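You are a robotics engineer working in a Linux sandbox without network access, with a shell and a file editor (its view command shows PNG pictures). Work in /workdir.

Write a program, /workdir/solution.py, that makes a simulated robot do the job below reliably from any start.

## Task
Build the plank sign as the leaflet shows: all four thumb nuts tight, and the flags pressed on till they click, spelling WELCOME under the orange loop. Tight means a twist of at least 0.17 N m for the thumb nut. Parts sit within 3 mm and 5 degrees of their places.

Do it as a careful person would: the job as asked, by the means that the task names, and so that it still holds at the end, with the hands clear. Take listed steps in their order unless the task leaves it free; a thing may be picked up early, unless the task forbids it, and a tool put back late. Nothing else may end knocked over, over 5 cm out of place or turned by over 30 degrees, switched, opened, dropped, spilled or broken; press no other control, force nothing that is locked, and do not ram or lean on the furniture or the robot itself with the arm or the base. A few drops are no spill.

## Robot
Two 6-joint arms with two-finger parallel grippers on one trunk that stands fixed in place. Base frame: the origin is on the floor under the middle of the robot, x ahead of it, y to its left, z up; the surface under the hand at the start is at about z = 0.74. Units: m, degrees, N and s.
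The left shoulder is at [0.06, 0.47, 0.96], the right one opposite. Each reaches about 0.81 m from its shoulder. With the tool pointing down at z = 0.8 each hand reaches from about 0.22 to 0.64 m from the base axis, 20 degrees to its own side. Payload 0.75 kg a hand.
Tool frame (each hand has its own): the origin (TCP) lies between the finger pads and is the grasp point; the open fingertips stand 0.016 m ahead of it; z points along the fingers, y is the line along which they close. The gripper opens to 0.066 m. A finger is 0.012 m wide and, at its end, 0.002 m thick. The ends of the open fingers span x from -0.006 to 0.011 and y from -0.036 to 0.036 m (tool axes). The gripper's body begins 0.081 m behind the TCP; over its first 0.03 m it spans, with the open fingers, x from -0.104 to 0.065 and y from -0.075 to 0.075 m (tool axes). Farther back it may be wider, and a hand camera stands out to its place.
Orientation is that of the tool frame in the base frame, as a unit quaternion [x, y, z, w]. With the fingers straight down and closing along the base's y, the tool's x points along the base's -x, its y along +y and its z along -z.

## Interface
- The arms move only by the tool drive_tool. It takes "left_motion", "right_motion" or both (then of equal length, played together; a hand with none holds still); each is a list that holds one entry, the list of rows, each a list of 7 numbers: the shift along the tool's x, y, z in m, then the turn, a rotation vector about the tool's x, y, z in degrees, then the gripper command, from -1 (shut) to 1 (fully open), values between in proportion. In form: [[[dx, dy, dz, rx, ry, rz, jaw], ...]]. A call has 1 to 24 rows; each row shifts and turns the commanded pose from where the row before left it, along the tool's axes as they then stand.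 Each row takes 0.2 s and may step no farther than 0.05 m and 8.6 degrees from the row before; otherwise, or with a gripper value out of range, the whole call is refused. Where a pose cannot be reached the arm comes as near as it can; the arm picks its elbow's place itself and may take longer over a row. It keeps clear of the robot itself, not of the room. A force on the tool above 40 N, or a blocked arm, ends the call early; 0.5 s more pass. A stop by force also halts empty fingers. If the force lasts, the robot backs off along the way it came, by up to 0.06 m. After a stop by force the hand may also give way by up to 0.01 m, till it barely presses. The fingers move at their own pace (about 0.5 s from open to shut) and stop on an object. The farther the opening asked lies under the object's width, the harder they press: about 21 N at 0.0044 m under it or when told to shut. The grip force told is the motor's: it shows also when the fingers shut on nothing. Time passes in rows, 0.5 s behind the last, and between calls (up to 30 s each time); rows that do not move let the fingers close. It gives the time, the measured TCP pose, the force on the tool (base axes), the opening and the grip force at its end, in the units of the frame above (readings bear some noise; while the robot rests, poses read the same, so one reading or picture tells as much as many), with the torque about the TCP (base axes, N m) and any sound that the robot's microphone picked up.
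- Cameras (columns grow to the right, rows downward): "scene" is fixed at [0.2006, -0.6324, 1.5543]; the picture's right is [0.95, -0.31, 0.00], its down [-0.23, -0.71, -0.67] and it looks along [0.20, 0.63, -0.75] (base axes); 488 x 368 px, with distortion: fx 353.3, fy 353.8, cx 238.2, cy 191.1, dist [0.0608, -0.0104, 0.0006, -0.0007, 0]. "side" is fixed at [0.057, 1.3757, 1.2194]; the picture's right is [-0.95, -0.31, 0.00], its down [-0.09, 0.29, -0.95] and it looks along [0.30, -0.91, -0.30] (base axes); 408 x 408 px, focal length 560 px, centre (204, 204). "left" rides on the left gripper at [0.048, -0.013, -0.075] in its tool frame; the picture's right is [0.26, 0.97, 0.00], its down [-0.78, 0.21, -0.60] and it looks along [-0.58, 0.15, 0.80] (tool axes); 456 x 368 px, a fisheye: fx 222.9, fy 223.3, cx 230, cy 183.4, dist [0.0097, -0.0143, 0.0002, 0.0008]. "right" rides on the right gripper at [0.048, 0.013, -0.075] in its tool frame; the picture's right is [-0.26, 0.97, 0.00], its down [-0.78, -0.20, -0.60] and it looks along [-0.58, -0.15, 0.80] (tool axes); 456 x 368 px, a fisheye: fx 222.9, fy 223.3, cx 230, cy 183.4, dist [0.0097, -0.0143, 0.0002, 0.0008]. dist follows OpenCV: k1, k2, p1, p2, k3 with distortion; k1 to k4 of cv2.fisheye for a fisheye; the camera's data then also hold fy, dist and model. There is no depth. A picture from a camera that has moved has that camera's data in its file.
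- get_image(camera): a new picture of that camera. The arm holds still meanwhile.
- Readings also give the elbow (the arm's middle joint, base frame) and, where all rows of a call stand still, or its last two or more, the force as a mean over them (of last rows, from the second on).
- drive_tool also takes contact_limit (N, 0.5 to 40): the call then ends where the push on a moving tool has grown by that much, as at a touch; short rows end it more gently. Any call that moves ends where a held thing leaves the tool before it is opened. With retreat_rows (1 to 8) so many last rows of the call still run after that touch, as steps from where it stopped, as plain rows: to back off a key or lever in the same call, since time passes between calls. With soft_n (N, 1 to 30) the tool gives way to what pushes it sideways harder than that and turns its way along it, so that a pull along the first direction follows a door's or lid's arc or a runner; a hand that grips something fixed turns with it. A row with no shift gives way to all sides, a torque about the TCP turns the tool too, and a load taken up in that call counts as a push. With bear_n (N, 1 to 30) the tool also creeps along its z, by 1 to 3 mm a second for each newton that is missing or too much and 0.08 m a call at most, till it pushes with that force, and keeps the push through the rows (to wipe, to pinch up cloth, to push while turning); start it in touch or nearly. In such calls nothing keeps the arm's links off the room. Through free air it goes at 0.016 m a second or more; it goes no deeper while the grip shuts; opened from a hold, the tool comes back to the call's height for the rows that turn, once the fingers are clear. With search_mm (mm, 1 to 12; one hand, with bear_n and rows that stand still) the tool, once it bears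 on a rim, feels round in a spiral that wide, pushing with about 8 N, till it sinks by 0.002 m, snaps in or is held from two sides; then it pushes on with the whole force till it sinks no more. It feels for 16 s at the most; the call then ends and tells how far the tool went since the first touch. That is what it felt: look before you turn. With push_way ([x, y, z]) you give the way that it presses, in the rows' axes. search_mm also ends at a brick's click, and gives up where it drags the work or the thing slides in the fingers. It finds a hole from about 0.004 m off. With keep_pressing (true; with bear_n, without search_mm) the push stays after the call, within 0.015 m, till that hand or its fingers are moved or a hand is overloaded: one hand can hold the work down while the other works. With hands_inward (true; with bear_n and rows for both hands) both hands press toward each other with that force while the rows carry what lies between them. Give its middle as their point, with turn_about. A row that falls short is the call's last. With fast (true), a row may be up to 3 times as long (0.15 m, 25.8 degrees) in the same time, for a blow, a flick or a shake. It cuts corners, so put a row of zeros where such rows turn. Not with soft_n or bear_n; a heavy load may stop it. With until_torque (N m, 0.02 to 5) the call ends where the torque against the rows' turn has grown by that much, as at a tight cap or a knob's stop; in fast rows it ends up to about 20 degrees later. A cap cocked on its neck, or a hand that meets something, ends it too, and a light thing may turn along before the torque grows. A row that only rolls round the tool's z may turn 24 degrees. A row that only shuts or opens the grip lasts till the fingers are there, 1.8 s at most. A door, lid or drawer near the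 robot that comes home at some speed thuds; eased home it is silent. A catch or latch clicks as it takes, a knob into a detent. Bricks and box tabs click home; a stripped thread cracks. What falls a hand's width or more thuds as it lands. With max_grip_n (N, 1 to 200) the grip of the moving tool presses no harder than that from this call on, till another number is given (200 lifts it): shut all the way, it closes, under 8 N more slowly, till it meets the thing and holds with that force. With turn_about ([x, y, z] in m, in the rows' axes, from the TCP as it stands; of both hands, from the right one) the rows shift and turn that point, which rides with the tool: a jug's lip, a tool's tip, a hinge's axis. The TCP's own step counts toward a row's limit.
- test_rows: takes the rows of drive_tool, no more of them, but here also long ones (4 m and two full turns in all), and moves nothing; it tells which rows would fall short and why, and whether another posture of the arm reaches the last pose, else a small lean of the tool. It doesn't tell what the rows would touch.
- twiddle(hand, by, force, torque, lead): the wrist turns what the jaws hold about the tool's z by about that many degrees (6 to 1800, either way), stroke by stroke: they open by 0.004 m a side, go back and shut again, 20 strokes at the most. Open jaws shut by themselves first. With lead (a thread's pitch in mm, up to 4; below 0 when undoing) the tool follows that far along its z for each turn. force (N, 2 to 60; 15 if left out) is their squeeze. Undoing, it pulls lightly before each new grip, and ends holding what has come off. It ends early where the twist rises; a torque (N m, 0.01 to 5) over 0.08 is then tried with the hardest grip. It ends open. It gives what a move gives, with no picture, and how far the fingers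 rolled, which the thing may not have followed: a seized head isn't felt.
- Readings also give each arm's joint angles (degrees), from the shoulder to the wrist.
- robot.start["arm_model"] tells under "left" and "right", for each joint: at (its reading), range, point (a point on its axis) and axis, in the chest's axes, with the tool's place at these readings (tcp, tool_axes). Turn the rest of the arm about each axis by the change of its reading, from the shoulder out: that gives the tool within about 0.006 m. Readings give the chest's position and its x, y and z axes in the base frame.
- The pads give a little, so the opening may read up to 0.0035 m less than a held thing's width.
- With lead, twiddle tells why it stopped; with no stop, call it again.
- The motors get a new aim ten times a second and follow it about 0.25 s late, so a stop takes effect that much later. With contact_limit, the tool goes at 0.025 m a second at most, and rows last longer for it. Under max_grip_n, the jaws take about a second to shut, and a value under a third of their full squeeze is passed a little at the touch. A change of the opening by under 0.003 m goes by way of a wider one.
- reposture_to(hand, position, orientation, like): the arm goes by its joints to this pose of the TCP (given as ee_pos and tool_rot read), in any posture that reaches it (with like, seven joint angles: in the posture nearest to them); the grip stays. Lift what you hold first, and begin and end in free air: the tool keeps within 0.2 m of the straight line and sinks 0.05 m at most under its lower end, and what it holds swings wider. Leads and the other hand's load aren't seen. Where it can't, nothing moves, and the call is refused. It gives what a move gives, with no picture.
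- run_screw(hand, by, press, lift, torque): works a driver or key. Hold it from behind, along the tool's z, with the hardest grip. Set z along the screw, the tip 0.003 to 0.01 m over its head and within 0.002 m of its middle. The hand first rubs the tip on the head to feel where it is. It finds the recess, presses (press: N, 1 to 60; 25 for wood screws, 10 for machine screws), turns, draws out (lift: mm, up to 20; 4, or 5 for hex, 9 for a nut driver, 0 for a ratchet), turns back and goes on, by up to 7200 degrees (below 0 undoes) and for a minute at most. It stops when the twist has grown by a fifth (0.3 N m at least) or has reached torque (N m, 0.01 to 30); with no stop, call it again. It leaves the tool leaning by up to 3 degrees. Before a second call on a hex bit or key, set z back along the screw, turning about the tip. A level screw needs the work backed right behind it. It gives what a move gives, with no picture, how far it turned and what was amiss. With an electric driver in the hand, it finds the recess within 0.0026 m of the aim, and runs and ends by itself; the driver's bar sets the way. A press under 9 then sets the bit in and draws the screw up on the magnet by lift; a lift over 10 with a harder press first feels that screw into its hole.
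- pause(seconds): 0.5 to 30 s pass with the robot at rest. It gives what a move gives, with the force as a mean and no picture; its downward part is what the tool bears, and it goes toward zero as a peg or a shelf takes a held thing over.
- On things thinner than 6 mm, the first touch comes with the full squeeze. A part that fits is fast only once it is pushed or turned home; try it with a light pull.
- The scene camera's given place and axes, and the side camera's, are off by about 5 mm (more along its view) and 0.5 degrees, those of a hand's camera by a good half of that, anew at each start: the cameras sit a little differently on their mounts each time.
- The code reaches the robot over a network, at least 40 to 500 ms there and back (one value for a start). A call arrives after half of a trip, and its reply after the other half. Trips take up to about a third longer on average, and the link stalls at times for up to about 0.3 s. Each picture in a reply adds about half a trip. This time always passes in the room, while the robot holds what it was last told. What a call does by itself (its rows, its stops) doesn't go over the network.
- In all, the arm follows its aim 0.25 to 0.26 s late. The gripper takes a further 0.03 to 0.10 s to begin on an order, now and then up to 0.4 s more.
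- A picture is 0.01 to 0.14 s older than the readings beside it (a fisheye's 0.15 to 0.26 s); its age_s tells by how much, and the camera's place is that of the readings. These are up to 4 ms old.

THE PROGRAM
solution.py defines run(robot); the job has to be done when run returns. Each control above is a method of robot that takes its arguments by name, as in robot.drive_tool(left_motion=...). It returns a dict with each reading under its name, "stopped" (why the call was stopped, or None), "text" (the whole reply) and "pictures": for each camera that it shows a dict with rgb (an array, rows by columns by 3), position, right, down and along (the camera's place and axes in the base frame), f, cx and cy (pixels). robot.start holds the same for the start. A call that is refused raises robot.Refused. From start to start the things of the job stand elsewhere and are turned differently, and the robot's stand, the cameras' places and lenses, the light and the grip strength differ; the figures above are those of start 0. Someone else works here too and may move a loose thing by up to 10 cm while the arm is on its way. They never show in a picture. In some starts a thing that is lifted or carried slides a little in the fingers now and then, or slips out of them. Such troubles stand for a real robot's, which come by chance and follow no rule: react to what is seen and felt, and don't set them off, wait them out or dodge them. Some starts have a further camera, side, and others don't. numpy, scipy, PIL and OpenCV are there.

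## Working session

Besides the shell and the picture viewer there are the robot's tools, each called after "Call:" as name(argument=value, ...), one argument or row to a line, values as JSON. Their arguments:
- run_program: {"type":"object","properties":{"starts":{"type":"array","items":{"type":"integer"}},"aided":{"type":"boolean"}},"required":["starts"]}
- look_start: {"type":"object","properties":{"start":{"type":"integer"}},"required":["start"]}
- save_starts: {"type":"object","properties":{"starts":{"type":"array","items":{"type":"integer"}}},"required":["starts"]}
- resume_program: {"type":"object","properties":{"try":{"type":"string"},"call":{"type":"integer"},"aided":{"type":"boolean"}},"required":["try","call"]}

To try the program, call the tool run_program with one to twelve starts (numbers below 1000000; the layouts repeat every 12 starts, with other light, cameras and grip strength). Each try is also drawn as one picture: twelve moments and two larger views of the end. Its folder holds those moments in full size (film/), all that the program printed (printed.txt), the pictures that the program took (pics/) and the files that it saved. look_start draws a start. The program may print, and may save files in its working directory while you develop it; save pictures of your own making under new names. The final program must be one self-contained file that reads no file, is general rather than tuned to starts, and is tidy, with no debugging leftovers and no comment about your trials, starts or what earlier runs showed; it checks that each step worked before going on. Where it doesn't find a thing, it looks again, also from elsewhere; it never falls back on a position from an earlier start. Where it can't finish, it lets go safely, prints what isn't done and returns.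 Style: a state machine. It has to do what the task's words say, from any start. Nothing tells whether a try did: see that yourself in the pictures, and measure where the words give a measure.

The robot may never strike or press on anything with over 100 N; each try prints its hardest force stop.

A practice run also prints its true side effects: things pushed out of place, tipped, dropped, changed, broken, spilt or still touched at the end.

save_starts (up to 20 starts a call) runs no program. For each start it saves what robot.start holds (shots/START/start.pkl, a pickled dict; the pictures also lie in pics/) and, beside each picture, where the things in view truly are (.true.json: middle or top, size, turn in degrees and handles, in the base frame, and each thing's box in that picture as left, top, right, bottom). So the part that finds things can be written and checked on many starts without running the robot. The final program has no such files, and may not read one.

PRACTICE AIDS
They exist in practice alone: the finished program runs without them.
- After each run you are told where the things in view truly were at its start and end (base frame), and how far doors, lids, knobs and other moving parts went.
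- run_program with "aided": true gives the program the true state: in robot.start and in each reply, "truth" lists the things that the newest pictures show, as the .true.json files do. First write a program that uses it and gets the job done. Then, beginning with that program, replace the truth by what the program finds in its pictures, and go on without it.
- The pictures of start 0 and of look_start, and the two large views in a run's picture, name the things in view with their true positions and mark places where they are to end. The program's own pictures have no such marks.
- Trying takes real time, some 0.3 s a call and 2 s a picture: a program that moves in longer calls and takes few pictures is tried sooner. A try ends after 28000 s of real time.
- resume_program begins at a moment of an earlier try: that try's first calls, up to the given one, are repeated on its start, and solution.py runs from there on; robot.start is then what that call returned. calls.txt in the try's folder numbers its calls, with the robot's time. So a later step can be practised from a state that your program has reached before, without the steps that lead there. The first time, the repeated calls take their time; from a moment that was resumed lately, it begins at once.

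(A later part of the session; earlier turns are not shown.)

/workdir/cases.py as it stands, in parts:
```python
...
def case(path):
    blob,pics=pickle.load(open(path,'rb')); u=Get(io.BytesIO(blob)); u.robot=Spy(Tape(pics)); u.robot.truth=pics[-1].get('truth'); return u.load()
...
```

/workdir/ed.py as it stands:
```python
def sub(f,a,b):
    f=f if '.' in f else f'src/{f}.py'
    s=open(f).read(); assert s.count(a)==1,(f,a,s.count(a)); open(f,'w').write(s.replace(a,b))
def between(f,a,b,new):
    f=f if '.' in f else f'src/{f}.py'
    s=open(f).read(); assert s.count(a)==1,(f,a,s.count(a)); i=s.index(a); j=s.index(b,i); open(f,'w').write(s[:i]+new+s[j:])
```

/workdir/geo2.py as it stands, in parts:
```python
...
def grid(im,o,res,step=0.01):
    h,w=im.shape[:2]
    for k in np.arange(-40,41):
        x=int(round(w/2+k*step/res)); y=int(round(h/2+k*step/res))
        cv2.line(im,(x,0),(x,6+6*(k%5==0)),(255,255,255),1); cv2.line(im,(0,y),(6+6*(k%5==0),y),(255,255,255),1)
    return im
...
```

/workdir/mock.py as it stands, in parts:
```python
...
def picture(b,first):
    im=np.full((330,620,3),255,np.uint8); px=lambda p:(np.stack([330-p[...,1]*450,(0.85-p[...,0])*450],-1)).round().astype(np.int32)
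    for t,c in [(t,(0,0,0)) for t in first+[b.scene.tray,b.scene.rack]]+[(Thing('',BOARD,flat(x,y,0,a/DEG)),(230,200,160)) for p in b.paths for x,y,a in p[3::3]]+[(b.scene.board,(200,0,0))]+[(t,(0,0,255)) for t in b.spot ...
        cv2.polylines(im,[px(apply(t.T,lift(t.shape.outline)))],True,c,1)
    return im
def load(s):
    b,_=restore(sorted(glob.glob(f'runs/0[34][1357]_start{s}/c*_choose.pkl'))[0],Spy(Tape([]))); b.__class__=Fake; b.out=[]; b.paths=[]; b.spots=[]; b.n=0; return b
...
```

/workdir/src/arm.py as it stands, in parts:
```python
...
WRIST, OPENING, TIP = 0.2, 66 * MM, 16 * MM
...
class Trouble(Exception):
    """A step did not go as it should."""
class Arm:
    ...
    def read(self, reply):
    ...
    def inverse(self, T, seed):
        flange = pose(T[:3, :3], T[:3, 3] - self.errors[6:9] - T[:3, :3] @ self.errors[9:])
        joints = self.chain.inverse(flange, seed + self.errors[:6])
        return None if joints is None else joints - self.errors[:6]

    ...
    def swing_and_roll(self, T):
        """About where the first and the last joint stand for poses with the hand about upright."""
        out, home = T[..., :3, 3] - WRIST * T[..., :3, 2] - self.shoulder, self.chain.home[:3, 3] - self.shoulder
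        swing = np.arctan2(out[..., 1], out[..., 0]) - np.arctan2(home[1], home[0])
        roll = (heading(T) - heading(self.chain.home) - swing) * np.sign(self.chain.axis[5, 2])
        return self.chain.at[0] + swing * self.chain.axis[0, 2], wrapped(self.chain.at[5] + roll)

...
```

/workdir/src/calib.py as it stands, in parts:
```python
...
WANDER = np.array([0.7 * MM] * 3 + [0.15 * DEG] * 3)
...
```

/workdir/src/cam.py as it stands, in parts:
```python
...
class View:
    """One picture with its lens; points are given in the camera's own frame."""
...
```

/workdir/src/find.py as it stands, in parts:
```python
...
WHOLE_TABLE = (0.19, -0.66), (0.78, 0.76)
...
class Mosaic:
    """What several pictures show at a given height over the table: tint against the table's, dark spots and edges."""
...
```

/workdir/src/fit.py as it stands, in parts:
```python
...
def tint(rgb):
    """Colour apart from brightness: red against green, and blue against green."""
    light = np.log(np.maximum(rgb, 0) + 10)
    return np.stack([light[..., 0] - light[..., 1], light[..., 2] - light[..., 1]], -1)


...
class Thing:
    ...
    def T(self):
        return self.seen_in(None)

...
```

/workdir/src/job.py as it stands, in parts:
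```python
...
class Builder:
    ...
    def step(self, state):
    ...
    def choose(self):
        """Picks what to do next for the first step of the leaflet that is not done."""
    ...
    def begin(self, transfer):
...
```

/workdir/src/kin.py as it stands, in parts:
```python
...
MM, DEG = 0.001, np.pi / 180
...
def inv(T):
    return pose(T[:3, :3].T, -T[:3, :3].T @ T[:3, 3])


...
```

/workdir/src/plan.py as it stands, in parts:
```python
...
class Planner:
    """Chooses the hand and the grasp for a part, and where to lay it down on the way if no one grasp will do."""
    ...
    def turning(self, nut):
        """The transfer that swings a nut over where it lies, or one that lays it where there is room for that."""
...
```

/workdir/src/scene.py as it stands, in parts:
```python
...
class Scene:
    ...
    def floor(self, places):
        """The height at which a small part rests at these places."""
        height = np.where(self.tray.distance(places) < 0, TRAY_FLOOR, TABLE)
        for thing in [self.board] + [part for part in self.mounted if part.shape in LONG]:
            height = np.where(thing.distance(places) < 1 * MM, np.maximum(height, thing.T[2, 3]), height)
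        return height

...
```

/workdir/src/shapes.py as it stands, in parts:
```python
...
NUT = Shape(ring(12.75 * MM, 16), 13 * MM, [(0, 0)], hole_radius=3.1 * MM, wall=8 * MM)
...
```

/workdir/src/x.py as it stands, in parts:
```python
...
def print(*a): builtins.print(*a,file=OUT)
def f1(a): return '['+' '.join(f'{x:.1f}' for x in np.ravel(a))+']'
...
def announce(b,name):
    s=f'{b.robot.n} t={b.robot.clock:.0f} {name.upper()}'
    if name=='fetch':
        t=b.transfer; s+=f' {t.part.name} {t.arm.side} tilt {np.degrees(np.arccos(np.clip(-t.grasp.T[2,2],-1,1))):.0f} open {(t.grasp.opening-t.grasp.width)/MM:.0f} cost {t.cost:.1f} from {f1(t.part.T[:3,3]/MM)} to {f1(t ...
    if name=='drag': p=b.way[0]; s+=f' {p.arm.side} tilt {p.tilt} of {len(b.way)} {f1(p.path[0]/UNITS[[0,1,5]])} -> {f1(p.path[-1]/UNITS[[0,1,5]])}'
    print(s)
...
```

Call:
resume_program(
  try="044_start81",
  call=336,
  aided=true,
)

```text
start 81: the program ran to its end; ended at 745 s after 45 calls; force stops 0; side effects: none; picture: runs/045_start81/film.png
truly, at the start (base frame, m): sign backing board middle [0.481, 0.09, 0.758], turned -85.0 degrees; purple plank middle [0.439, 0.405, 0.76], turned -8.0 degrees; black plank middle [0.457, 0.471, 0.764], turned -8.0 degrees; green plank middle [0.429, 0.338, 0.76], turned -8.0 degrees; end strap middle [0.383, 0.545, 0.758], turned -98.0 degrees; end strap middle [0.541, 0.522, 0.758], turned -98.0 degrees; thumb nut middle [0.335, -0.019, 0.746], turned 32.0 degrees; thumb nut middle [0.279, -0.39, 0.746], turned -70.0 degrees; thumb nut middle [0.609, -0.054, 0.746], turned 170.0 degrees; thumb nut middle [0.405, -0.294, 0.75], turned 127.0 degrees; orange letter flag middle [0.572, -0.268, 0.75], turned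 -3.0 degrees; cream letter flag middle [0.443, -0.205, 0.75], turned 131.0 degrees; purple letter flag middle [0.613, 0.093, 0.746], turned 20.0 degrees; green letter flag middle [0.412, -0.368, 0.746], turned 8.0 degrees; yellow letter flag middle [0.538, -0.206, 0.75], turned -14.0 degrees; pink letter flag middle [0.269, -0.162, 0.746], turned 46.0 degrees
truly, at the end (base frame, m): sign backing board middle [0.37, 0.091, 0.758], turned -89.0 degrees; purple plank middle [0.393, 0.091, 0.758], turned -89.0 degrees; black plank middle [0.35, 0.082, 0.762], turned -89.0 degrees; green plank middle [0.429, 0.338, 0.76], turned -8.0 degrees; end strap middle [0.383, 0.545, 0.758], turned -98.0 degrees; end strap middle [0.541, 0.522, 0.758], turned -98.0 degrees; thumb nut middle [0.382, -0.128, 0.75], turned 36.0 degrees; thumb nut middle [0.279, -0.39, 0.746], turned -70.0 degrees; thumb nut middle [0.609, -0.054, 0.746], turned 170.0 degrees; thumb nut middle [0.405, -0.294, 0.75], turned 127.0 degrees; orange letter flag middle [0.572, -0.268, 0.75], turned -3.0 degrees; cream letter flag middle [0.443, -0.205, 0.75], turned 131.0 degrees; purple letter flag middle [0.613, 0.093, 0.746], turned 20.0 degrees; green letter flag middle [0.412, -0.368, 0.746], turned 8.0 degrees; yellow letter flag middle [0.538, -0.206, 0.75], turned -14.0 degrees; pink letter flag middle [0.269, -0.162, 0.746], turned 46.0 degrees
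setbacks 3 todo 14
```

```bash
cd /workdir; cat > v/exp_rim.py <<'E'
def nuts(): return [(t['centre'],t['tilt']) for t in b.robot.truth if 'nut' in t['name']]
state=b.choose(); part=b.part
while True:
    state=b.begin(b.planner.turning(part)); announce(b,'fetch'); state=b.step(state)
    if state.__name__=='turn_over': break
    state=b.step(state)
def boom(*a): del b.shut; b.arm.picture(); print('   nuts',nuts()); raise Trouble('left on rim')
b.shut=boom
where=b.origin[:3,3].copy()
_to=b.planner.to_seat
def to_seat(parts,seat):
    if parts[0].shape is NUT:
        t=max([t for t in b.robot.truth if 'nut' in t['name']] or [None],key=lambda t:t and t['tilt'])
        print('   cands',[(f1(p.T[:3,3]/MM),round(p.match,2),p.upturned) for p in parts])
        parts=[min(parts,key=lambda p:np.linalg.norm((p.T[:3,3]-where)[:2]))]
    return _to(parts,seat)
b.planner.to_seat=to_seat
while state and b.setbacks<8:
    name=state.__name__
    if name=='thread': break
    announce(b,name); state=b.step(state)
    if name=='survey': print('   ',' '.join(f'{t.name[:2]} m{t.match:.2f}' for t in b.scene.things if t))
    if name in('topple','fetch'): b.arm.picture(); print('   nuts',nuts())
E
echo '{"setbacks":14,"wall":1000,"left":10,"resume":"/workdir/runs/044_start89/c0271_choose.pkl","exp":{"89":"/workdir/v/exp_rim.py"}}' > v/conf.json
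```

```text
(no output)
```

Call:
resume_program(
  try="044_start89",
  call=271,
  aided=true,
)

```text
start 89: the program ran to its end; ended at 697 s after 62 calls; force stops 0; side effects: none; picture: runs/046_start89/film.png
truly, at the start (base frame, m): sign backing board middle [0.481, 0.051, 0.758], turned 43.0 degrees; purple plank middle [0.473, 0.361, 0.76], turned 5.0 degrees; black plank middle [0.475, 0.43, 0.764], turned 5.0 degrees; green plank middle [0.479, 0.293, 0.76], turned 5.0 degrees; end strap middle [0.386, 0.483, 0.758], turned -85.0 degrees; end strap middle [0.545, 0.499, 0.758], turned -85.0 degrees; thumb nut middle [0.375, -0.347, 0.75], turned -66.0 degrees; thumb nut middle [0.556, -0.319, 0.75], turned -139.0 degrees; thumb nut middle [0.317, -0.22, 0.75], turned -58.0 degrees; thumb nut middle [0.397, -0.184, 0.75], turned 9.0 degrees; orange letter flag middle [0.446, -0.464, 0.746], turned -48.0 degrees; cream letter flag middle [0.45, -0.341, 0.75], turned -168.0 degrees; purple letter flag middle [0.468, -0.185, 0.75], turned 10.0 degrees; green letter flag middle [0.264, -0.157, 0.746], turned -154.0 degrees; yellow letter flag middle [0.483, -0.277, 0.75], turned -93.0 degrees; pink letter flag middle [0.304, -0.395, 0.746], turned -104.0 degrees
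truly, at the end (base frame, m): sign backing board middle [0.348, 0.056, 0.758], turned 89.0 degrees; purple plank middle [0.327, 0.055, 0.758], turned 89.0 degrees; black plank middle [0.369, 0.065, 0.762], turned 89.0 degrees; green plank middle [0.411, 0.056, 0.758], turned 89.0 degrees; end strap middle [0.369, 0.199, 0.764], turned -91.0 degrees; end strap middle [0.367, -0.088, 0.764], turned 90.0 degrees; thumb nut middle [0.375, -0.347, 0.75], turned -66.0 degrees; thumb nut middle [0.556, -0.319, 0.75], turned -139.0 degrees; thumb nut middle [0.317, -0.22, 0.75], turned -58.0 degrees; thumb nut middle [0.4, -0.188, 0.756], turned 43.0 degrees; orange letter flag middle [0.446, -0.464, 0.746], turned -48.0 degrees; cream letter flag middle [0.45, -0.341, 0.75], turned -168.0 degrees; purple letter flag middle [0.468, -0.185, 0.75], turned 10.0 degrees; green letter flag middle [0.264, -0.157, 0.746], turned -154.0 degrees; yellow letter flag middle [0.483, -0.277, 0.75], turned -94.0 degrees; pink letter flag middle [0.304, -0.395, 0.746], turned -104.0 degrees
setbacks 1 todo 11
```

```bash
cd /workdir; cut -c1-250 runs/046_start89/out.txt
```

```text
271 t=0 FETCH nut right tilt 31 open 18 cost 0.1 from [395.4 -180.7 757.1] to [395.4 -180.7 757.1] relay turn
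  275 look nut m1.00/24 mv[0.3 1.0 -2.0 0.0] err[-1.4 4.3 -1.4 0.0] F[-0.6 -0.3 3.9]
  277 look nut m1.00/24 mv[0.1 0.1 -0.0 -0.0] err[-1.3 4.5 -1.5 0.0] F[-5.9 -6.8 3.9]
      shut 23.8 of 25.5 F[-4.3 -6.7 4.8]
279 t=585 TURN_OVER
   nuts [([0.375, -0.347, 0.75], 0), ([0.556, -0.319, 0.75], 0), ([0.317, -0.22, 0.75], 0), ([0.4, -0.188, 0.756], 90)]
turn_over: left on rim
287 t=602 RECOVER
291 t=612 SURVEY
    bo m0.91 pu m1.00 bl m0.92 gr m0.98 st m0.98 st m0.97 O m0.99 C m0.98 L m1.00 E m0.99 E m0.99 M m0.97 W m0.97 nu m0.97 nu m0.92 nu m0.98 nu m0.41
332 t=674 CHOOSE
   cands [('[375.6 -343.2 757.1]', np.float64(0.97), False), ('[316.5 -217.9 757.1]', np.float64(0.92), False), ('[555.0 -312.8 757.0]', np.float64(0.98), False), ('[403.8 -185.4 756.8]', np.float64(0.41), False)]
332 t=674 FETCH nut right tilt 0 open 16 cost 0.2 from [403.8 -185.4 756.8] to [406.6 -84.7 779.4] mount
Traceback (most recent call last):
  File "solution.py", line 2360, in run
    if exp: exec(open(exp).read(),{**G,'b':b}); state=None
            ~~~~^^^^^^^^^^^^^^^^^^^^^^^^^^^^^^
  File "<string>", line 21, in <module>
  File "solution.py", line 1695, in step
    return state()
  File "solution.py", line 1983, in fetch
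    in_hand = self.grasp(arm, part, grasp)
  File "solution.py", line 1751, in grasp
    self.look(arm, thing)
    ~~~~~~~~~^^^^^^^^^^^^
  File "solution.py", line 2314, in look
    before=thing.T; import io; buf=io.BytesIO(); Put(buf).dump((b,arm,thing,watcher,extra,steady)); k=len(b.robot.log)
                                                 ~~~~~~~~~~~~~^^^^^^^^^^^^^^^^^^^^^^^^^^^^^^^^^^^^
_pickle.PicklingError: Can't pickle <function to_seat at 0x7f8223734c20>: import of module '<run_path>' failed
```

```bash
cd /workdir; python3 - <<'E'
from ed import *
sub('v/exp_rim.py','_to=b.planner.to_seat\ndef to_seat(parts,seat):','_to=Planner.to_seat\ndef to_seat(self,parts,seat):')
sub('v/exp_rim.py','return _to(parts,seat)\nb.planner.to_seat=to_seat','return _to(self,parts,seat)\nPlanner.to_seat=to_seat')
E
```

```text
(no output)
```

Call:
resume_program(
  try="044_start89",
  call=271,
  aided=true,
)

```text
start 89: the program ran to its end; ended at 1005 s after 218 calls; force stops 0; side effects: we top is still touched; we nut is still touched; picture: runs/047_start89/film.png
truly, at the start (base frame, m): sign backing board middle [0.481, 0.051, 0.758], turned 43.0 degrees; purple plank middle [0.473, 0.361, 0.76], turned 5.0 degrees; black plank middle [0.475, 0.43, 0.764], turned 5.0 degrees; green plank middle [0.479, 0.293, 0.76], turned 5.0 degrees; end strap middle [0.386, 0.483, 0.758], turned -85.0 degrees; end strap middle [0.545, 0.499, 0.758], turned -85.0 degrees; thumb nut middle [0.375, -0.347, 0.75], turned -66.0 degrees; thumb nut middle [0.556, -0.319, 0.75], turned -139.0 degrees; thumb nut middle [0.317, -0.22, 0.75], turned -58.0 degrees; thumb nut middle [0.397, -0.184, 0.75], turned 9.0 degrees; orange letter flag middle [0.446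, -0.464, 0.746], turned -48.0 degrees; cream letter flag middle [0.45, -0.341, 0.75], turned -168.0 degrees; purple letter flag middle [0.468, -0.185, 0.75], turned 10.0 degrees; green letter flag middle [0.264, -0.157, 0.746], turned -154.0 degrees; yellow letter flag middle [0.483, -0.277, 0.75], turned -93.0 degrees; pink letter flag middle [0.304, -0.395, 0.746], turned -104.0 degrees
truly, at the end (base frame, m): sign backing board middle [0.348, 0.056, 0.758], turned 89.0 degrees; purple plank middle [0.327, 0.055, 0.758], turned 89.0 degrees; black plank middle [0.369, 0.065, 0.762], turned 89.0 degrees; green plank middle [0.411, 0.056, 0.758], turned 89.0 degrees; end strap middle [0.369, 0.199, 0.764], turned -91.0 degrees; end strap middle [0.367, -0.088, 0.764], turned 90.0 degrees; thumb nut middle [0.375, -0.347, 0.75], turned -66.0 degrees; thumb nut middle [0.556, -0.319, 0.75], turned -139.0 degrees; thumb nut middle [0.408, -0.091, 0.806], turned -110.0 degrees; thumb nut middle [0.41, -0.199, 0.756], turned 10.0 degrees; orange letter flag middle [0.446, -0.464, 0.746], turned -48.0 degrees; cream letter flag middle [0.45, -0.341, 0.75], turned -168.0 degrees; purple letter flag middle [0.468, -0.185, 0.75], turned 10.0 degrees; green letter flag middle [0.264, -0.157, 0.746], turned -154.0 degrees; yellow letter flag middle [0.483, -0.277, 0.75], turned -93.0 degrees; pink letter flag middle [0.304, -0.395, 0.746], turned -104.0 degrees
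setbacks 3 todo 11
```

```bash
cd /workdir; cut -c1-250 runs/047_start89/out.txt
```

```text
271 t=0 FETCH nut right tilt 31 open 18 cost 0.1 from [395.4 -180.7 757.1] to [395.4 -180.7 757.1] relay turn
  275 look nut m0.96/24 mv[0.1 0.9 -1.6 -0.0] err[-1.5 4.3 -1.0 0.0] F[1.3 2.2 5.5]
  277 look nut m1.00/24 mv[0.4 0.5 -0.4 0.0] err[-1.1 4.8 -1.4 0.0] F[-5.6 -7.4 2.8]
      shut 23.8 of 25.5 F[-4.9 -6.1 4.6]
279 t=584 TURN_OVER
   nuts [([0.375, -0.347, 0.75], 0), ([0.556, -0.319, 0.75], 0), ([0.317, -0.22, 0.75], 0), ([0.401, -0.188, 0.756], 90)]
turn_over: left on rim
287 t=602 RECOVER
291 t=611 SURVEY
    bo m0.91 pu m1.00 bl m0.91 gr m0.98 st m0.99 st m0.97 L m1.00 O m0.99 C m0.98 E m1.00 E m0.99 W m0.97 M m0.96 nu m0.95 nu m0.93 nu m0.99 nu m0.41
332 t=673 CHOOSE
   cands [('[375.6 -343.2 757.1]', np.float64(0.95), False), ('[316.5 -217.8 757.0]', np.float64(0.93), False), ('[555.0 -312.8 757.0]', np.float64(0.99), False), ('[400.8 -180.5 757.3]', np.float64(0.41), False)]
332 t=673 FETCH nut right tilt 0 open 16 cost 0.2 from [400.8 -180.5 757.3] to [406.6 -84.6 779.4] mount
  334 look nut m0.50/22 mv[-0.1 -10.1 0.1 -0.0] err[-0.4 -2.6 -5.1 0.0] tilt 90 F[1.2 2.3 4.9]
fetch: the nut is not where it was
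   nuts [([0.375, -0.347, 0.75], 0), ([0.556, -0.319, 0.75], 0), ([0.317, -0.22, 0.75], 0), ([0.401, -0.188, 0.756], 90)]
335 t=696 RECOVER
338 t=701 SURVEY
    bo m0.89 pu m0.99 bl m0.91 gr m0.97 st m0.99 st m0.97 O m0.99 L m0.99 C m0.98 E m1.00 E m0.99 M m0.98 W m0.98 nu m0.91 nu m0.93 nu m1.00 nu m0.43
379 t=763 CHOOSE
379 t=763 TOPPLE
   nuts [([0.375, -0.347, 0.75], 0), ([0.556, -0.319, 0.75], 0), ([0.317, -0.22, 0.75], 0), ([0.411, -0.188, 0.757], 92)]
383 t=791 RECOVER
386 t=796 SURVEY
survey: not all parts are to be seen
    bo m0.90 pu m0.99 bl m0.91 gr m0.98 st m0.99 st m0.99 O m0.99 C m0.99 L m1.00 E m0.99 E m0.99 M m0.96 W m0.98 nu m0.93 nu m0.93 nu m1.00
427 t=858 RECOVER
430 t=884 SURVEY
    bo m0.90 pu m0.99 bl m0.89 gr m0.98 st m0.99 st m0.97 O m0.99 C m0.98 E m0.99 E m1.00 L m0.99 W m0.98 M m0.95 nu m0.95 nu m0.95 nu m1.00
471 t=947 CHOOSE
   cands [('[375.4 -343.4 757.1]', np.float64(0.95), False), ('[316.4 -217.9 757.3]', np.float64(0.95), False), ('[554.4 -313.1 756.9]', np.float64(1.0), False)]
471 t=947 FETCH nut right tilt 0 open 16 cost 0.2 from [316.4 -217.9 757.3] to [406.3 -84.3 779.7] mount
  473 look nut m1.00/22 mv[1.1 0.3 -2.9 0.0] err[0.5 2.3 -2.1 0.0] F[1.3 1.4 4.8]
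  475 look nut m1.00/19 mv[-0.1 0.3 0.9 0.0] err[0.4 2.7 -1.2 0.0] F[0.5 1.0 4.4]
      shut 22.4 of 25.5 F[-4.1 -4.7 5.5]
   nuts [([0.375, -0.347, 0.75], 0), ([0.556, -0.319, 0.75], 0), ([0.318, -0.221, 0.751], 0), ([0.41, -0.199, 0.756], 90)]
478 t=984 PRESENT
  481 look board m0.74/24 mv[-0.1 0.3 0.3 -0.1] err[-4.9 3.1 0.0 1.1] F[-6.3 6.9 2.7]
  489 look board m0.80/10 mv[0.9 -1.9 -3.3 -0.0] err[-4.0 1.2 -3.3 1.1] F[-3.3 -3.5 2.9] || nut m1.00/12 err[1.0 1.5 2.0 0.0] trueoff[-2.9 -0.1 32.5 0.0] tilt 1
      gaps [-2.0 1.5 34.5] [-2.0 1.5 34.5] hand [-1.1 -0.1 -0.3 -0.0 0.1 -0.0] w22.4
```

```bash
cd /workdir; cat src/find.py; cat w45.py; cat w40.py; ls runs/047_start89/pics | head -5;  ls runs/047_start89/pics | wc -l; ls runs/047_start89 | head -30
```

```text
from scipy.optimize import linear_sum_assignment

WHOLE_TABLE = (0.19, -0.66), (0.78, 0.76)
OVAL = ring(1.0, 16) * [8.5, 12] + [0, 2.5]
STROKES = {'W': [(-10, 14), (-5, -9), (0, 8), (5, -9), (10, 14)], 'L': [(-7, 14), (-7, -9), (8, -9)],
           'E': [(8, 14), (-7, 14), (-7, 2.5), (6, 2.5), (-7, 2.5), (-7, -9), (8, -9)],
           'C': OVAL[2:15], 'O': np.r_[OVAL, OVAL[:1]], 'M': [(-9, -9), (-9, 14), (0, -3), (9, 14), (9, -9)]}
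TINTS = {'purple plank': (0.14, 0.94), 'black plank': (-0.17, 0.33), 'green plank': (-0.47, -0.42),
         'strap': (0.38, -0.31), 'tray': (-0.2, 0.35), 'board': (0.06, -0.06),
         'W': (0.41, -0.4), 'E': (-0.13, 0.16), 'L': (0.21, 0.99), 'C': (-0.47, -0.52), 'O': (0, -0.64), 'M': (0.42, 0.64)}


def mean_over(weights):
    return weights / weights.sum()


def gap_to_line(points, line):
    line = np.asarray(line, float)
    a, along = line[:-1], np.diff(line, axis=0)
    offset = points[..., None, :2] - a
    share = np.clip((offset * along).sum(-1) / (along ** 2).sum(-1), 0, 1)
    return np.linalg.norm(offset - share[..., None] * along, axis=-1).min(-1)


def table_tint(views):
    grid = Grid((0.27, -0.5), (0.65, 0.6), 5 * MM)
    flats = [grid.flatten(view, TABLE) for view in views]
    return np.median([np.median(tint(image[detail > 0.1]), axis=0) for image, detail in flats], axis=0)


class Mosaic:
    """What several pictures show at a given height over the table: tint against the table's, dark spots and edges."""

    grid = Grid(*WHOLE_TABLE, 1.6 * MM)

    def __init__(self, views, height):
        self.height = np.broadcast_to(height, self.grid.size)
        layers, total = 0, 1e-9
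        for view in views:
            image, detail = self.grid.flatten(view, height)
            image = cv2.GaussianBlur(image, (0, 0), 0.6)
            a, b = (cv2.Sobel(np.sqrt(image + 10), -1, *order, scale=1 / 8) for order in ((0, 1), (1, 0)))
            strength = (a * a + b * b).sum(2) + 0.05
            light = np.log(image.mean(2) + 10)
            dark = cv2.GaussianBlur(light, (0, 0), 3) - light
            share = cv2.erode(detail, np.ones((3, 3))) ** 2
            layers = layers + share[..., None] * np.dstack([
                tint(image) - view.arm.wood, dark, (a * a - b * b).sum(2) / strength, 2 * (a * b).sum(2) / strength])
            total = total + share
        layers = (layers / total[..., None]).astype(np.float32)
        self.tint, self.dark, self.edges = layers[..., :2], layers[..., 2], (layers[..., 3], layers[..., 4])
        self.seen = total > 1e-4

    def like(self, name):
        own = np.array(TINTS[name])
        spread = 0.1 + 0.2 * np.linalg.norm(own)
        return (np.exp(-0.5 * ((self.tint - own) ** 2).sum(2) / spread ** 2) * self.seen).astype(np.float32)

    def scan(self, shape, span, marks, allowed, count):
        """The best places for a shape. marks gives, for points in its frame, pairs of a layer and its weights."""
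        cell = self.grid.cell
        half = int((shape.radius + 10 * MM) / cell)
        around = lift(np.moveaxis(np.indices((2 * half + 1,) * 2) - half, 0, -1) * cell)
        step = min(7 * MM / shape.radius, 8 * DEG)
        blur = np.hypot(1.3 * MM, np.linalg.norm(around, axis=2) * step / 3)
        best, yaws, found = np.full(self.grid.size, -1.0), np.zeros(self.grid.size), []
        for yaw in np.arange(0, span * DEG, step):
            local = around @ rotation(UP * yaw)
            gaps = local[..., :2] @ shape.normals.T - shape.offsets
            rim = mean_over(np.exp(-0.5 * (gaps.max(2) / blur) ** 2) / blur)
            way = 2 * (np.arctan2(*shape.normals.T[::-1])[gaps.argmax(2)] + yaw)
            terms = [*zip(self.edges, (rim * np.cos(way), rim * np.sin(way))), *marks(local, gaps.max(2))]
            score = sum(cv2.filter2D(layer, -1, weights.astype(np.float32), borderType=cv2.BORDER_CONSTANT)
                        for layer, weights in terms)
            better = allowed & (score > best)
            best[better], yaws[better] = score[better], yaw
        for _ in range(count):
            at = np.unravel_index(best.argmax(), best.shape)
            T = flat(*self.grid.places[at], self.height[at], yaws[at] / DEG)
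            found.append((float(best[at]), T))
            best[shape.distance(apply(inv(T), lift(self.grid.places))) < 12 * MM] = -1
        return found

    def painted(self, name, shape, allowed, count=1):
        like = self.like(name)

        def marks(local, gap):
            return [(like, mean_over(gap < -2 * MM) - 0.7 * mean_over((gap > 3 * MM) & (gap < 9 * MM)))]

        return self.scan(shape, 360 if shape is ARROW else 180, marks, allowed, count)

    def boards(self, allowed):
        wood, red = self.like('board'), np.clip(self.tint[..., 0], -0.1, 0.3)

        def marks(local, gap):
            off = gap_to_line(local, LOOP[1:-1])
            return [(wood, 0.5 * mean_over(gap < 0)),
                    (red, 3 * (mean_over(off < 2.5 * MM) - mean_over((off > 5 * MM) & (off < 10 * MM) & (gap > 0))))]

        return self.scan(BOARD, 360, marks, allowed, 1)

    def slide(self, T, parts):
        """The board's pose after the shift along its length with which the colours of its parts agree best."""
        shifts = np.arange(-0.05, 0.05, 1 * MM)[:, None, None] * T[:3, 0]
        score = 0
        for part in parts:
            face = Grid(part.shape.outline.min(0), part.shape.outline.max(0), 2.5 * MM).places.reshape(-1, 2)
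            score += self.grid.lookup(self.like(part.name), apply(T @ part.local, lift(face)) + shifts).mean(1)
        return pose(None, shifts[cv2.GaussianBlur(score, (0, 0), 2).argmax(), 0]) @ T

    def nuts(self, allowed, count):
        dark, brass = np.minimum(self.dark, 0.15), np.minimum(-self.tint[..., 1] - np.abs(self.tint[..., 0]), 0.5)

        def marks(local, gap):
            hole, face = mean_over(np.linalg.norm(local, axis=2) < 2.5 * MM), mean_over(np.abs(gap + 6 * MM) < 2 * MM)
            return [(dark, 2 * (hole - face)), (brass, 0.3 * face)]

        return self.scan(NUT, 1, marks, allowed, count)

    def flags(self, letters, allowed):
        """One place for each of these letters, by outline, colour and strokes."""
        places = self.scan(FLAG, 360, lambda local, gap: [], allowed, len(letters) + 8)
        face = Grid((-13 * MM, -16 * MM), (13 * MM, 18 * MM), 1 * MM).places
        merits = []
        for letter in letters:
            ink = np.exp(-0.5 * (gap_to_line(face / MM, STROKES[letter]) / 1.8) ** 2) * (-1 if letter == 'L' else 1)
            like, row = self.like(letter), []
            for outline, T in places:
                spots = apply(T, lift(face))
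                writing = max(np.corrcoef(ink.ravel(), self.grid.lookup(self.dark, spots + nudge).ravel() + 1e-9 * ink.ravel())[0, 1]
                              for nudge in lift(np.r_[ring(1.5 * MM, 6), [[0, 0]]]))
                row.append(outline + 0.7 * writing + 0.5 * np.percentile(self.grid.lookup(like, spots), 70))
            merits.append(row)
        return [(merits[row][column], places[column][1]) for row, column in zip(*linear_sum_assignment(merits, True))]
# list a clean run's pictures with call numbers, times and tool places
import sys,glob,json,numpy as np,re
run=sys.argv[1]; a,b=int(sys.argv[2]),int(sys.argv[3])
calls=[l.split() for l in open(f'runs/{run}/calls.txt')]; imgs=[c for c in calls if c[3]=='get_image']
pics=sorted([p for p in glob.glob(f'runs/{run}/pics/*.png') if not p.split('/')[-1].startswith('000')],key=lambda p:int(p.split('/')[-1].split('_')[0]))
print(len(imgs),len(pics)); out=[]
for c,p in zip(imgs,pics):
    if a<=int(c[0])<=b:
        j=json.load(open(p[:-3]+'json')); P=np.array(j['position']); out.append(f"{c[0]}:{p.split('/')[-1][:-4]}@{P[0]*1000:.0f},{P[1]*1000:.0f},{P[2]*1000:.0f}")
print(' '.join(out))
exec(open('cases.py').read())
def replay(run,n):
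    L=pickle.load(open(f'runs/{run}/l{n:04d}_survey.pkl','rb'))
    class Tape2(Tape):
        def __getattr__(s,n):
            def f(**k):
                while s.log and s.log[0]['kind']!='get_image': s.last=s.log.pop(0)['reply']
                return s.log.pop(0)['reply'] if n=='get_image' else s.last
            return f
    b,st=restore(f'runs/{run}/c{n:04d}_survey.pkl',Spy(Tape2(L)))
    truth={}
    for l in L:
        for t in l['reply'].get('truth') or []: truth[t['name'],tuple(t['centre'])]=t
    return b,st,list(truth.values())
if __name__=='__main__':
    b,st,truth=replay(sys.argv[1],int(sys.argv[2]))
    _sift=Scene.sift
    def sift(s,names):
        for t in s.loose:
            r=true_of(truth,t); print(t.name[:3],f's{t.score:.2f} m{t.match:.2f}/{t.support:.0f}',f1(t.T[:3,3]/MM),f1((t.T-r[1])[:3,3]/MM) if r else '?')
        _sift(s,names)
    Scene.sift=sift
    _fl=Mosaic.flags
    def flags(s,l,a):
        r=_fl(s,l,a); print([(x,round(float(sc),2),f1(T[:2,3]/MM)) for x,(sc,T) in zip(l,r)]); return r
    Mosaic.flags=flags
    _nu=Mosaic.nuts
    def nuts(s,a,c):
        r=_nu(s,a,c); print([(round(float(sc),2),f1(T[:2,3]/MM)) for (sc,T) in r]); cv2.imwrite('/tmp/mos.png',np.dstack([128+s.tint[...,1]*150,128+s.dark*400,128+s.tint[...,0]*150]).clip(0,255).astype(np.uint8)[::-1,::-1]); return r
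    Mosaic.nuts=nuts
    try: st()
    except Trouble as e: print(e)
    print([(t['name'][:5],t['centre'][:2],t['tilt']) for t in truth if 'nut' in t['name'] or 'cream' in t['name']])
    pickle.dump([(v.rgb.astype(np.uint8),v.T,v.f,v.c) for v in LAST],open('/tmp/views.pkl','wb'))
312_left.json
312_left.png
316_right.json
316_right.png
318_right.json
184
calls.txt
film
film.png
k0275.pkl
k0277.pkl
k0334.pkl
k0473.pkl
k0475.pkl
k0481.pkl
k0489.pkl
o0275.jpg
o0277.jpg
o0334.jpg
o0473.jpg
o0475.jpg
o0481.jpg
o0489.jpg
out.txt
pics
printed.txt
solution.py
```

View /workdir/runs/047_start89/o0334.jpg

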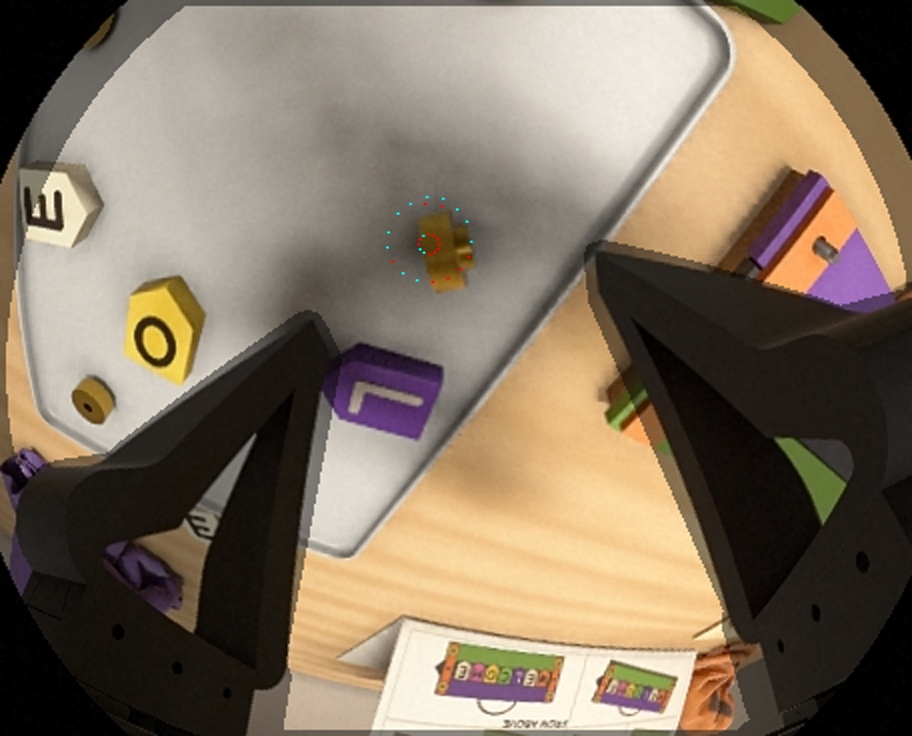

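```bash
cd /workdir; cat src/cam.py; cat cases.py | head -30; cat runs/047_start89/pics/316_right.json; python3 w45.py 047_start89 288 472; sed -n 140,356p src/fit.py | grep -n -A42 '^def track'
```

```text
import cv2

LENS_FIELD = 1.02
FINGER_HULLS = [np.array(hull) * MM for hull in (
    [(9.5, 0, 15), (-2, 0, 15), (9.5, 2, 15), (-2, 2, 15), (20.5, 5.6, -40), (20, 23.5, -40), (-20, 6.7, -57),
     (-20, 25, -57)],
    [(x, y, z) for y in (6, 27) for x, z in ((19, -38), (26, -44), (27.5, -52), (21, -62), (21, -70), (-22, -70),
                                             (-22, -55))])]


class View:
    """One picture with its lens; points are given in the camera's own frame."""

    def __init__(self, picture, arm=None):
        axes = np.array([picture['right'], picture['down'], picture['along']], float).T
        self.T = pose(Rot.from_matrix(axes).as_matrix(), picture['position'])
        self.f = np.array([picture['f'], picture.get('fy', picture['f'])])
        self.c = np.array([picture['cx'], picture['cy']])
        self.dist = np.array(picture.get('dist', np.zeros(5)), float)
        self.fisheye = picture.get('model') == 'fisheye'
        self.rgb = np.asarray(picture['rgb'], np.float32)
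        self.arm, self.tool, self.mount = arm, self.T, np.eye(4)
        self.clear = np.zeros(self.rgb.shape[:2], np.float32)
        self.clear[3:-3, 3:-3] = 1
        self.reckoned, self.lever = self.T, np.eye(6)
        self.spread = np.array([0.02 * MM] * 3 + [0.01 * DEG] * 3)
        if arm is not None:
            self.joints, self.width = arm.exact_joints(self.T @ inv(arm.nominal_mount), arm.joints), arm.width
            self.reckon()
            self.mask_fingers(arm.width)
        self.correct(np.zeros(6))
        light = np.sqrt(self.rgb + 10)
        rough = np.linalg.norm(light - cv2.blur(light, (5, 5)), axis=2)
        self.grain = 0.03 + 0.7 * float(np.median(rough[self.clear > 0]))

    def reckon(self):
        self.mount = self.arm.mount
        self.reckoned, self.lever = self.arm.forward(self.joints)
        self.correct(np.zeros(6))

    def correct(self, twist):
        self.tool = shifted(self.reckoned, twist)
        self.T = self.tool @ self.mount

    def mask_fingers(self, width):
        rows, columns = np.indices(self.clear.shape)
        self.clear[np.hypot(columns - self.c[0], rows - self.c[1]) > LENS_FIELD * self.f[0]] = 0
        for side in (-1, 1):
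            for hull in FINGER_HULLS:
                corners = apply(inv(self.mount), (hull + [0, width / 2, 0]) * [1, side, 1])
                share = np.linspace(0, 1, 7)[:, None, None, None]
                lines = self.project((corners[:, None] * share + corners * (1 - share)).reshape(-1, 3))
                outline = cv2.convexHull(np.round(lines).astype(np.int32))
                cv2.fillConvexPoly(self.clear, outline, 0)
                cv2.polylines(self.clear, [outline], True, 0, 9)

    def project(self, X):
        r = np.hypot(X[..., 0], X[..., 1]) + 1e-12
        k = self.dist
        if self.fisheye:
            t = np.arctan2(r, X[..., 2])
            q = t * t
            s = t * (1 + q * (k[0] + q * (k[1] + q * (k[2] + q * k[3])))) / r
        else:
            s = 1 / np.maximum(X[..., 2], 1e-3)
            q = np.minimum((r * s) ** 2, 3.0)
            s = s * (1 + q * (k[0] + q * k[1]))
        return self.c + self.f * X[..., :2] * s[..., None]

    def rays(self, pixels):
        m = (np.asarray(pixels, float) - self.c) / self.f
        d = np.linalg.norm(m, axis=-1) + 1e-12
        k, t = self.dist, d.copy()
        for _ in range(8):
            q = t * t
            t = d / (1 + q * (k[0] + q * (k[1] + (q * (k[2] + q * k[3]) if self.fisheye else 0))))
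        t = t if self.fisheye else np.arctan(t)
        return np.concatenate([m * (np.sin(t) / d)[..., None], np.cos(t)[..., None]], -1)


def sample(image, pixels, how=cv2.INTER_LINEAR):
    pixels = np.asarray(pixels, np.float32)
    grid = pixels.reshape(-1, pixels.shape[-2], 2) if pixels.ndim > 2 else pixels[:, None]
    out = cv2.remap(image, grid, None, how, borderMode=cv2.BORDER_CONSTANT)
    return out.reshape(pixels.shape[:-1] + image.shape[2:])
exec(open('dev.py').read()); exec(open('src/x.py').read()); import io
from builtins import print
class Tape:
    Refused=KeyError; start={}
    def __init__(s,log): s.log=list(log)
    def __getattr__(s,n): return lambda **k: s.log.pop(0)
def case(path):
    blob,pics=pickle.load(open(path,'rb')); u=Get(io.BytesIO(blob)); u.robot=Spy(Tape(pics)); u.robot.truth=pics[-1].get('truth'); return u.load()
def run_case(path):
    b,arm,thing,watcher,extra,*more=case(path); ok=True
    try: _look(b,arm,thing,watcher,extra,*more)
    except Trouble: ok=False
    return b,arm,thing,extra,ok
def error(b,thing,view):
    r=true_of(b.robot.truth,thing); rb=true_of(b.robot.truth,b.scene.board)
    if not r or not rb: return np.full(4,np.nan)
    T,U=inv(b.scene.board.T)@thing.seen_in(view),inv(rb[1])@r[1]; sym={PLANK:2,STRAP:2,NUT:0}.get(thing.shape,1)
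    return np.r_[(T-U)[:3,3]/MM,wrapped((heading(T)-heading(U))*sym)/sym/DEG if sym else 0]
def pick(run,a,b): return [p for p in sorted(glob.glob(f'runs/{run}/k*.pkl')) if a<=int(p[-8:-4])<=b]
{"position": [0.3858, -0.19, 0.8985], "right": [-0.8178, -0.5681, -0.0923], "down": [-0.5753, 0.8116, 0.1017], "along": [0.0171, 0.1363, -0.9905], "f": 222.9, "cx": 230.0, "cy": 183.4, "fy": 223.3, "dist": [0.0097, -0.0143, 0.0002, 0.0008], "model": "fisheye", "age_s": 0.194}173 92
293:519_right@392,-348,1008 295:521_right@286,-248,1008 297:524_right@268,-213,887 299:526_right@270,-213,855 301:529_right@269,-213,839 303:532_left@274,149,894 305:540_right@381,-50,894
103:def track(views, group, fitted, others):
104-    """Fits things from where they are expected, or from farther off if that fits clearly better.
105-
106-    The first of the group bears the rest of it. Gives the share of the group's edges that were seen.
107-    """
108-    def fit(poses, reaches, judged):
109-        for thing, local in zip(fitted, poses):
110-            thing.local = local
111-        adjust(views, fitted, reaches, others)
112-        return share_seen(judged), [thing.local for thing in fitted]
113-
114-    def fit_best(usual, unusual, reaches, judged, margin):
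115-        share, poses = max([(0, None)] + [fit(start, reaches, judged) for start in unusual], key=lambda found: found[0])
116-        if share > fit(usual, reaches, judged)[0] + margin:
117-            fit(poses, reaches, judged)
118-
119-    near = [thing.local for thing in fitted]
120-    far = [jump(views[0], group, fitted + others)] + near[1:]
121-    leap = np.abs(difference(far[0], near[0])) @ [1, 1, 0, 0, 0, group[0].shape.radius]
122-    fit_best(near, [far] if leap > 2.5 * MM else [], (10, 7, 5, 3, 3), group, 0.03)
123-    part, rest = fitted[-1], [thing.local for thing in fitted[:-1]]
124-    if part.shape is FLAG and part.match < 0.85 and not part.mounted:
125-        slid = [rest + [part.expected @ flat(x * MM, 0, 0)] for x in (-8, -4, 0, 4, 8)]
126-        fit_best(rest + [part.local], slid, (5, 3, 3), [part], 0.05)
127-    if part.shape is NUT and part.match < 0.8 and not part.mounted:
128-        wall_for_rim = [rest + [part.local @ flat(0, 0, rise * MM)] for rise in (-5, 5)]
129-        fit_best(rest + [part.local], wall_for_rim, (4, 3, 3), [part], 0.08)
130-    if part.shape is NUT and part.match < 0.88 and part.parent is None:
131-        before, poses = share_seen([part]), [part.local]
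132-        part.upturned = not part.upturned
133-        if fit([level(part.local, part.expected[2, 3])], (7, 5, 3, 3), [part])[0] < before + 0.1:
134-            part.upturned = not part.upturned
135-            fit(poses, (3, 3), [part])
136-    return share_seen(group)
137-
138-
139-def share_seen(things):
140-    return sum(thing.support * thing.match for thing in things) / (sum(thing.support for thing in things) + 1)
141-
142-
143-class Thing:
144-    """Something on the table. Its pose is kept in the frame of its parent: the table (None), the board or a hand."""
145-
```

```bash
cd /workdir; cat > w47.py <<'E'
exec(open('cases.py').read())
from PIL import Image
def load_views(b,run,files):
    out=[]
    for p in files:
        j=json.load(open(p[:-3]+'json')); j['rgb']=np.array(Image.open(p).convert('RGB'))
        arm=b.arms[p.endswith('right.png')]; T=View(j).T@inv(arm.nominal_mount)
        seed=arm.chain.at.copy(); seed[[0,5]]=arm.swing_and_roll(T); arm.joints=arm.chain.inverse(T,seed); arm.width=OPENING
        v=View(j,arm); v.spread=WANDER; out.append(v)
    return out
def surveys(run):
    pics=sorted([p for p in glob.glob(f'runs/{run}/pics/*.png') if not p.split('/')[-1].startswith('000')],key=lambda p:int(p.split('/')[-1].split('_')[0]))
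    s=''.join('L' if p.endswith('left.png') else 'R' for p in pics); import re
    return [pics[m.start():m.end()] for m in re.finditer('L{9,10}R{10}',s)]
if __name__=='__main__':
    b=case('runs/047_start89/k0334.pkl')[0]
    S=surveys('047_start89'); print([len(s) for s in S])
    tiles=[]
    for s in S:
        views=load_views(b,'047_start89',s); row=[]
        for h in (12,20):
            m=Mosaic(views,b.scene.floor(Mosaic.grid.places)+h*MM)
            brass=-m.tint[...,1]-np.abs(m.tint[...,0])
            i,j=((np.array([.40,-.188])-WHOLE_TABLE[0])/m.grid.cell).astype(int)
            w=lambda a:a[i-70:i+70,j-110:j+50][::-1,::-1]
            row+=[w(np.dstack([128+m.tint[...,1]*150,128+m.dark*400,128+m.tint[...,0]*150])),w(np.dstack([128+brass*250]*3))]
            if h==12: print([(round(sc,2),f1(T[:2,3]/MM)) for sc,T in m.nuts(m.seen&(m.grid.places[...,1]<-.13),8)])
        tiles.append(np.hstack(row))
    cv2.imwrite('/tmp/mos.png',cv2.resize(np.vstack(tiles).clip(0,255).astype(np.uint8),None,fx=2,fy=2))
E
time python3 w47.py
```

```text
[20, 20, 20, 20]
[(1.23, '[316.4 -218.4]'), (1.21, '[375.6 -343.2]'), (1.08, '[554.8 -312.8]'), (1.07, '[631.6 -234.4]'), (1.03, '[492.4 -264.8]'), (1.02, '[449.2 -341.6]'), (0.77, '[255.6 -154.4]'), (0.67, '[401.2 -180.0]')]
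[(1.27, '[316.4 -218.4]'), (1.19, '[375.6 -343.2]'), (1.09, '[490.8 -264.8]'), (1.07, '[449.2 -341.6]'), (1.04, '[554.8 -312.8]'), (1.01, '[631.6 -234.4]'), (0.72, '[255.6 -154.4]'), (0.7, '[450.8 -444.0]')]
[(1.29, '[316.4 -218.4]'), (1.19, '[375.6 -343.2]'), (1.08, '[490.8 -264.8]'), (1.07, '[449.2 -341.6]'), (1.04, '[554.8 -312.8]'), (1.04, '[631.6 -234.4]'), (0.72, '[255.6 -154.4]'), (0.69, '[452.4 -444.0]')]
[(1.23, '[375.6 -343.2]'), (1.2, '[316.4 -218.4]'), (1.08, '[449.2 -341.6]'), (1.07, '[490.8 -264.8]'), (1.03, '[554.8 -312.8]'), (1.02, '[631.6 -234.4]'), (0.76, '[255.6 -154.4]'), (0.67, '[441.2 -458.4]')]
real	0m17.341s
user	0m17.265s
sys	0m0.957s
```

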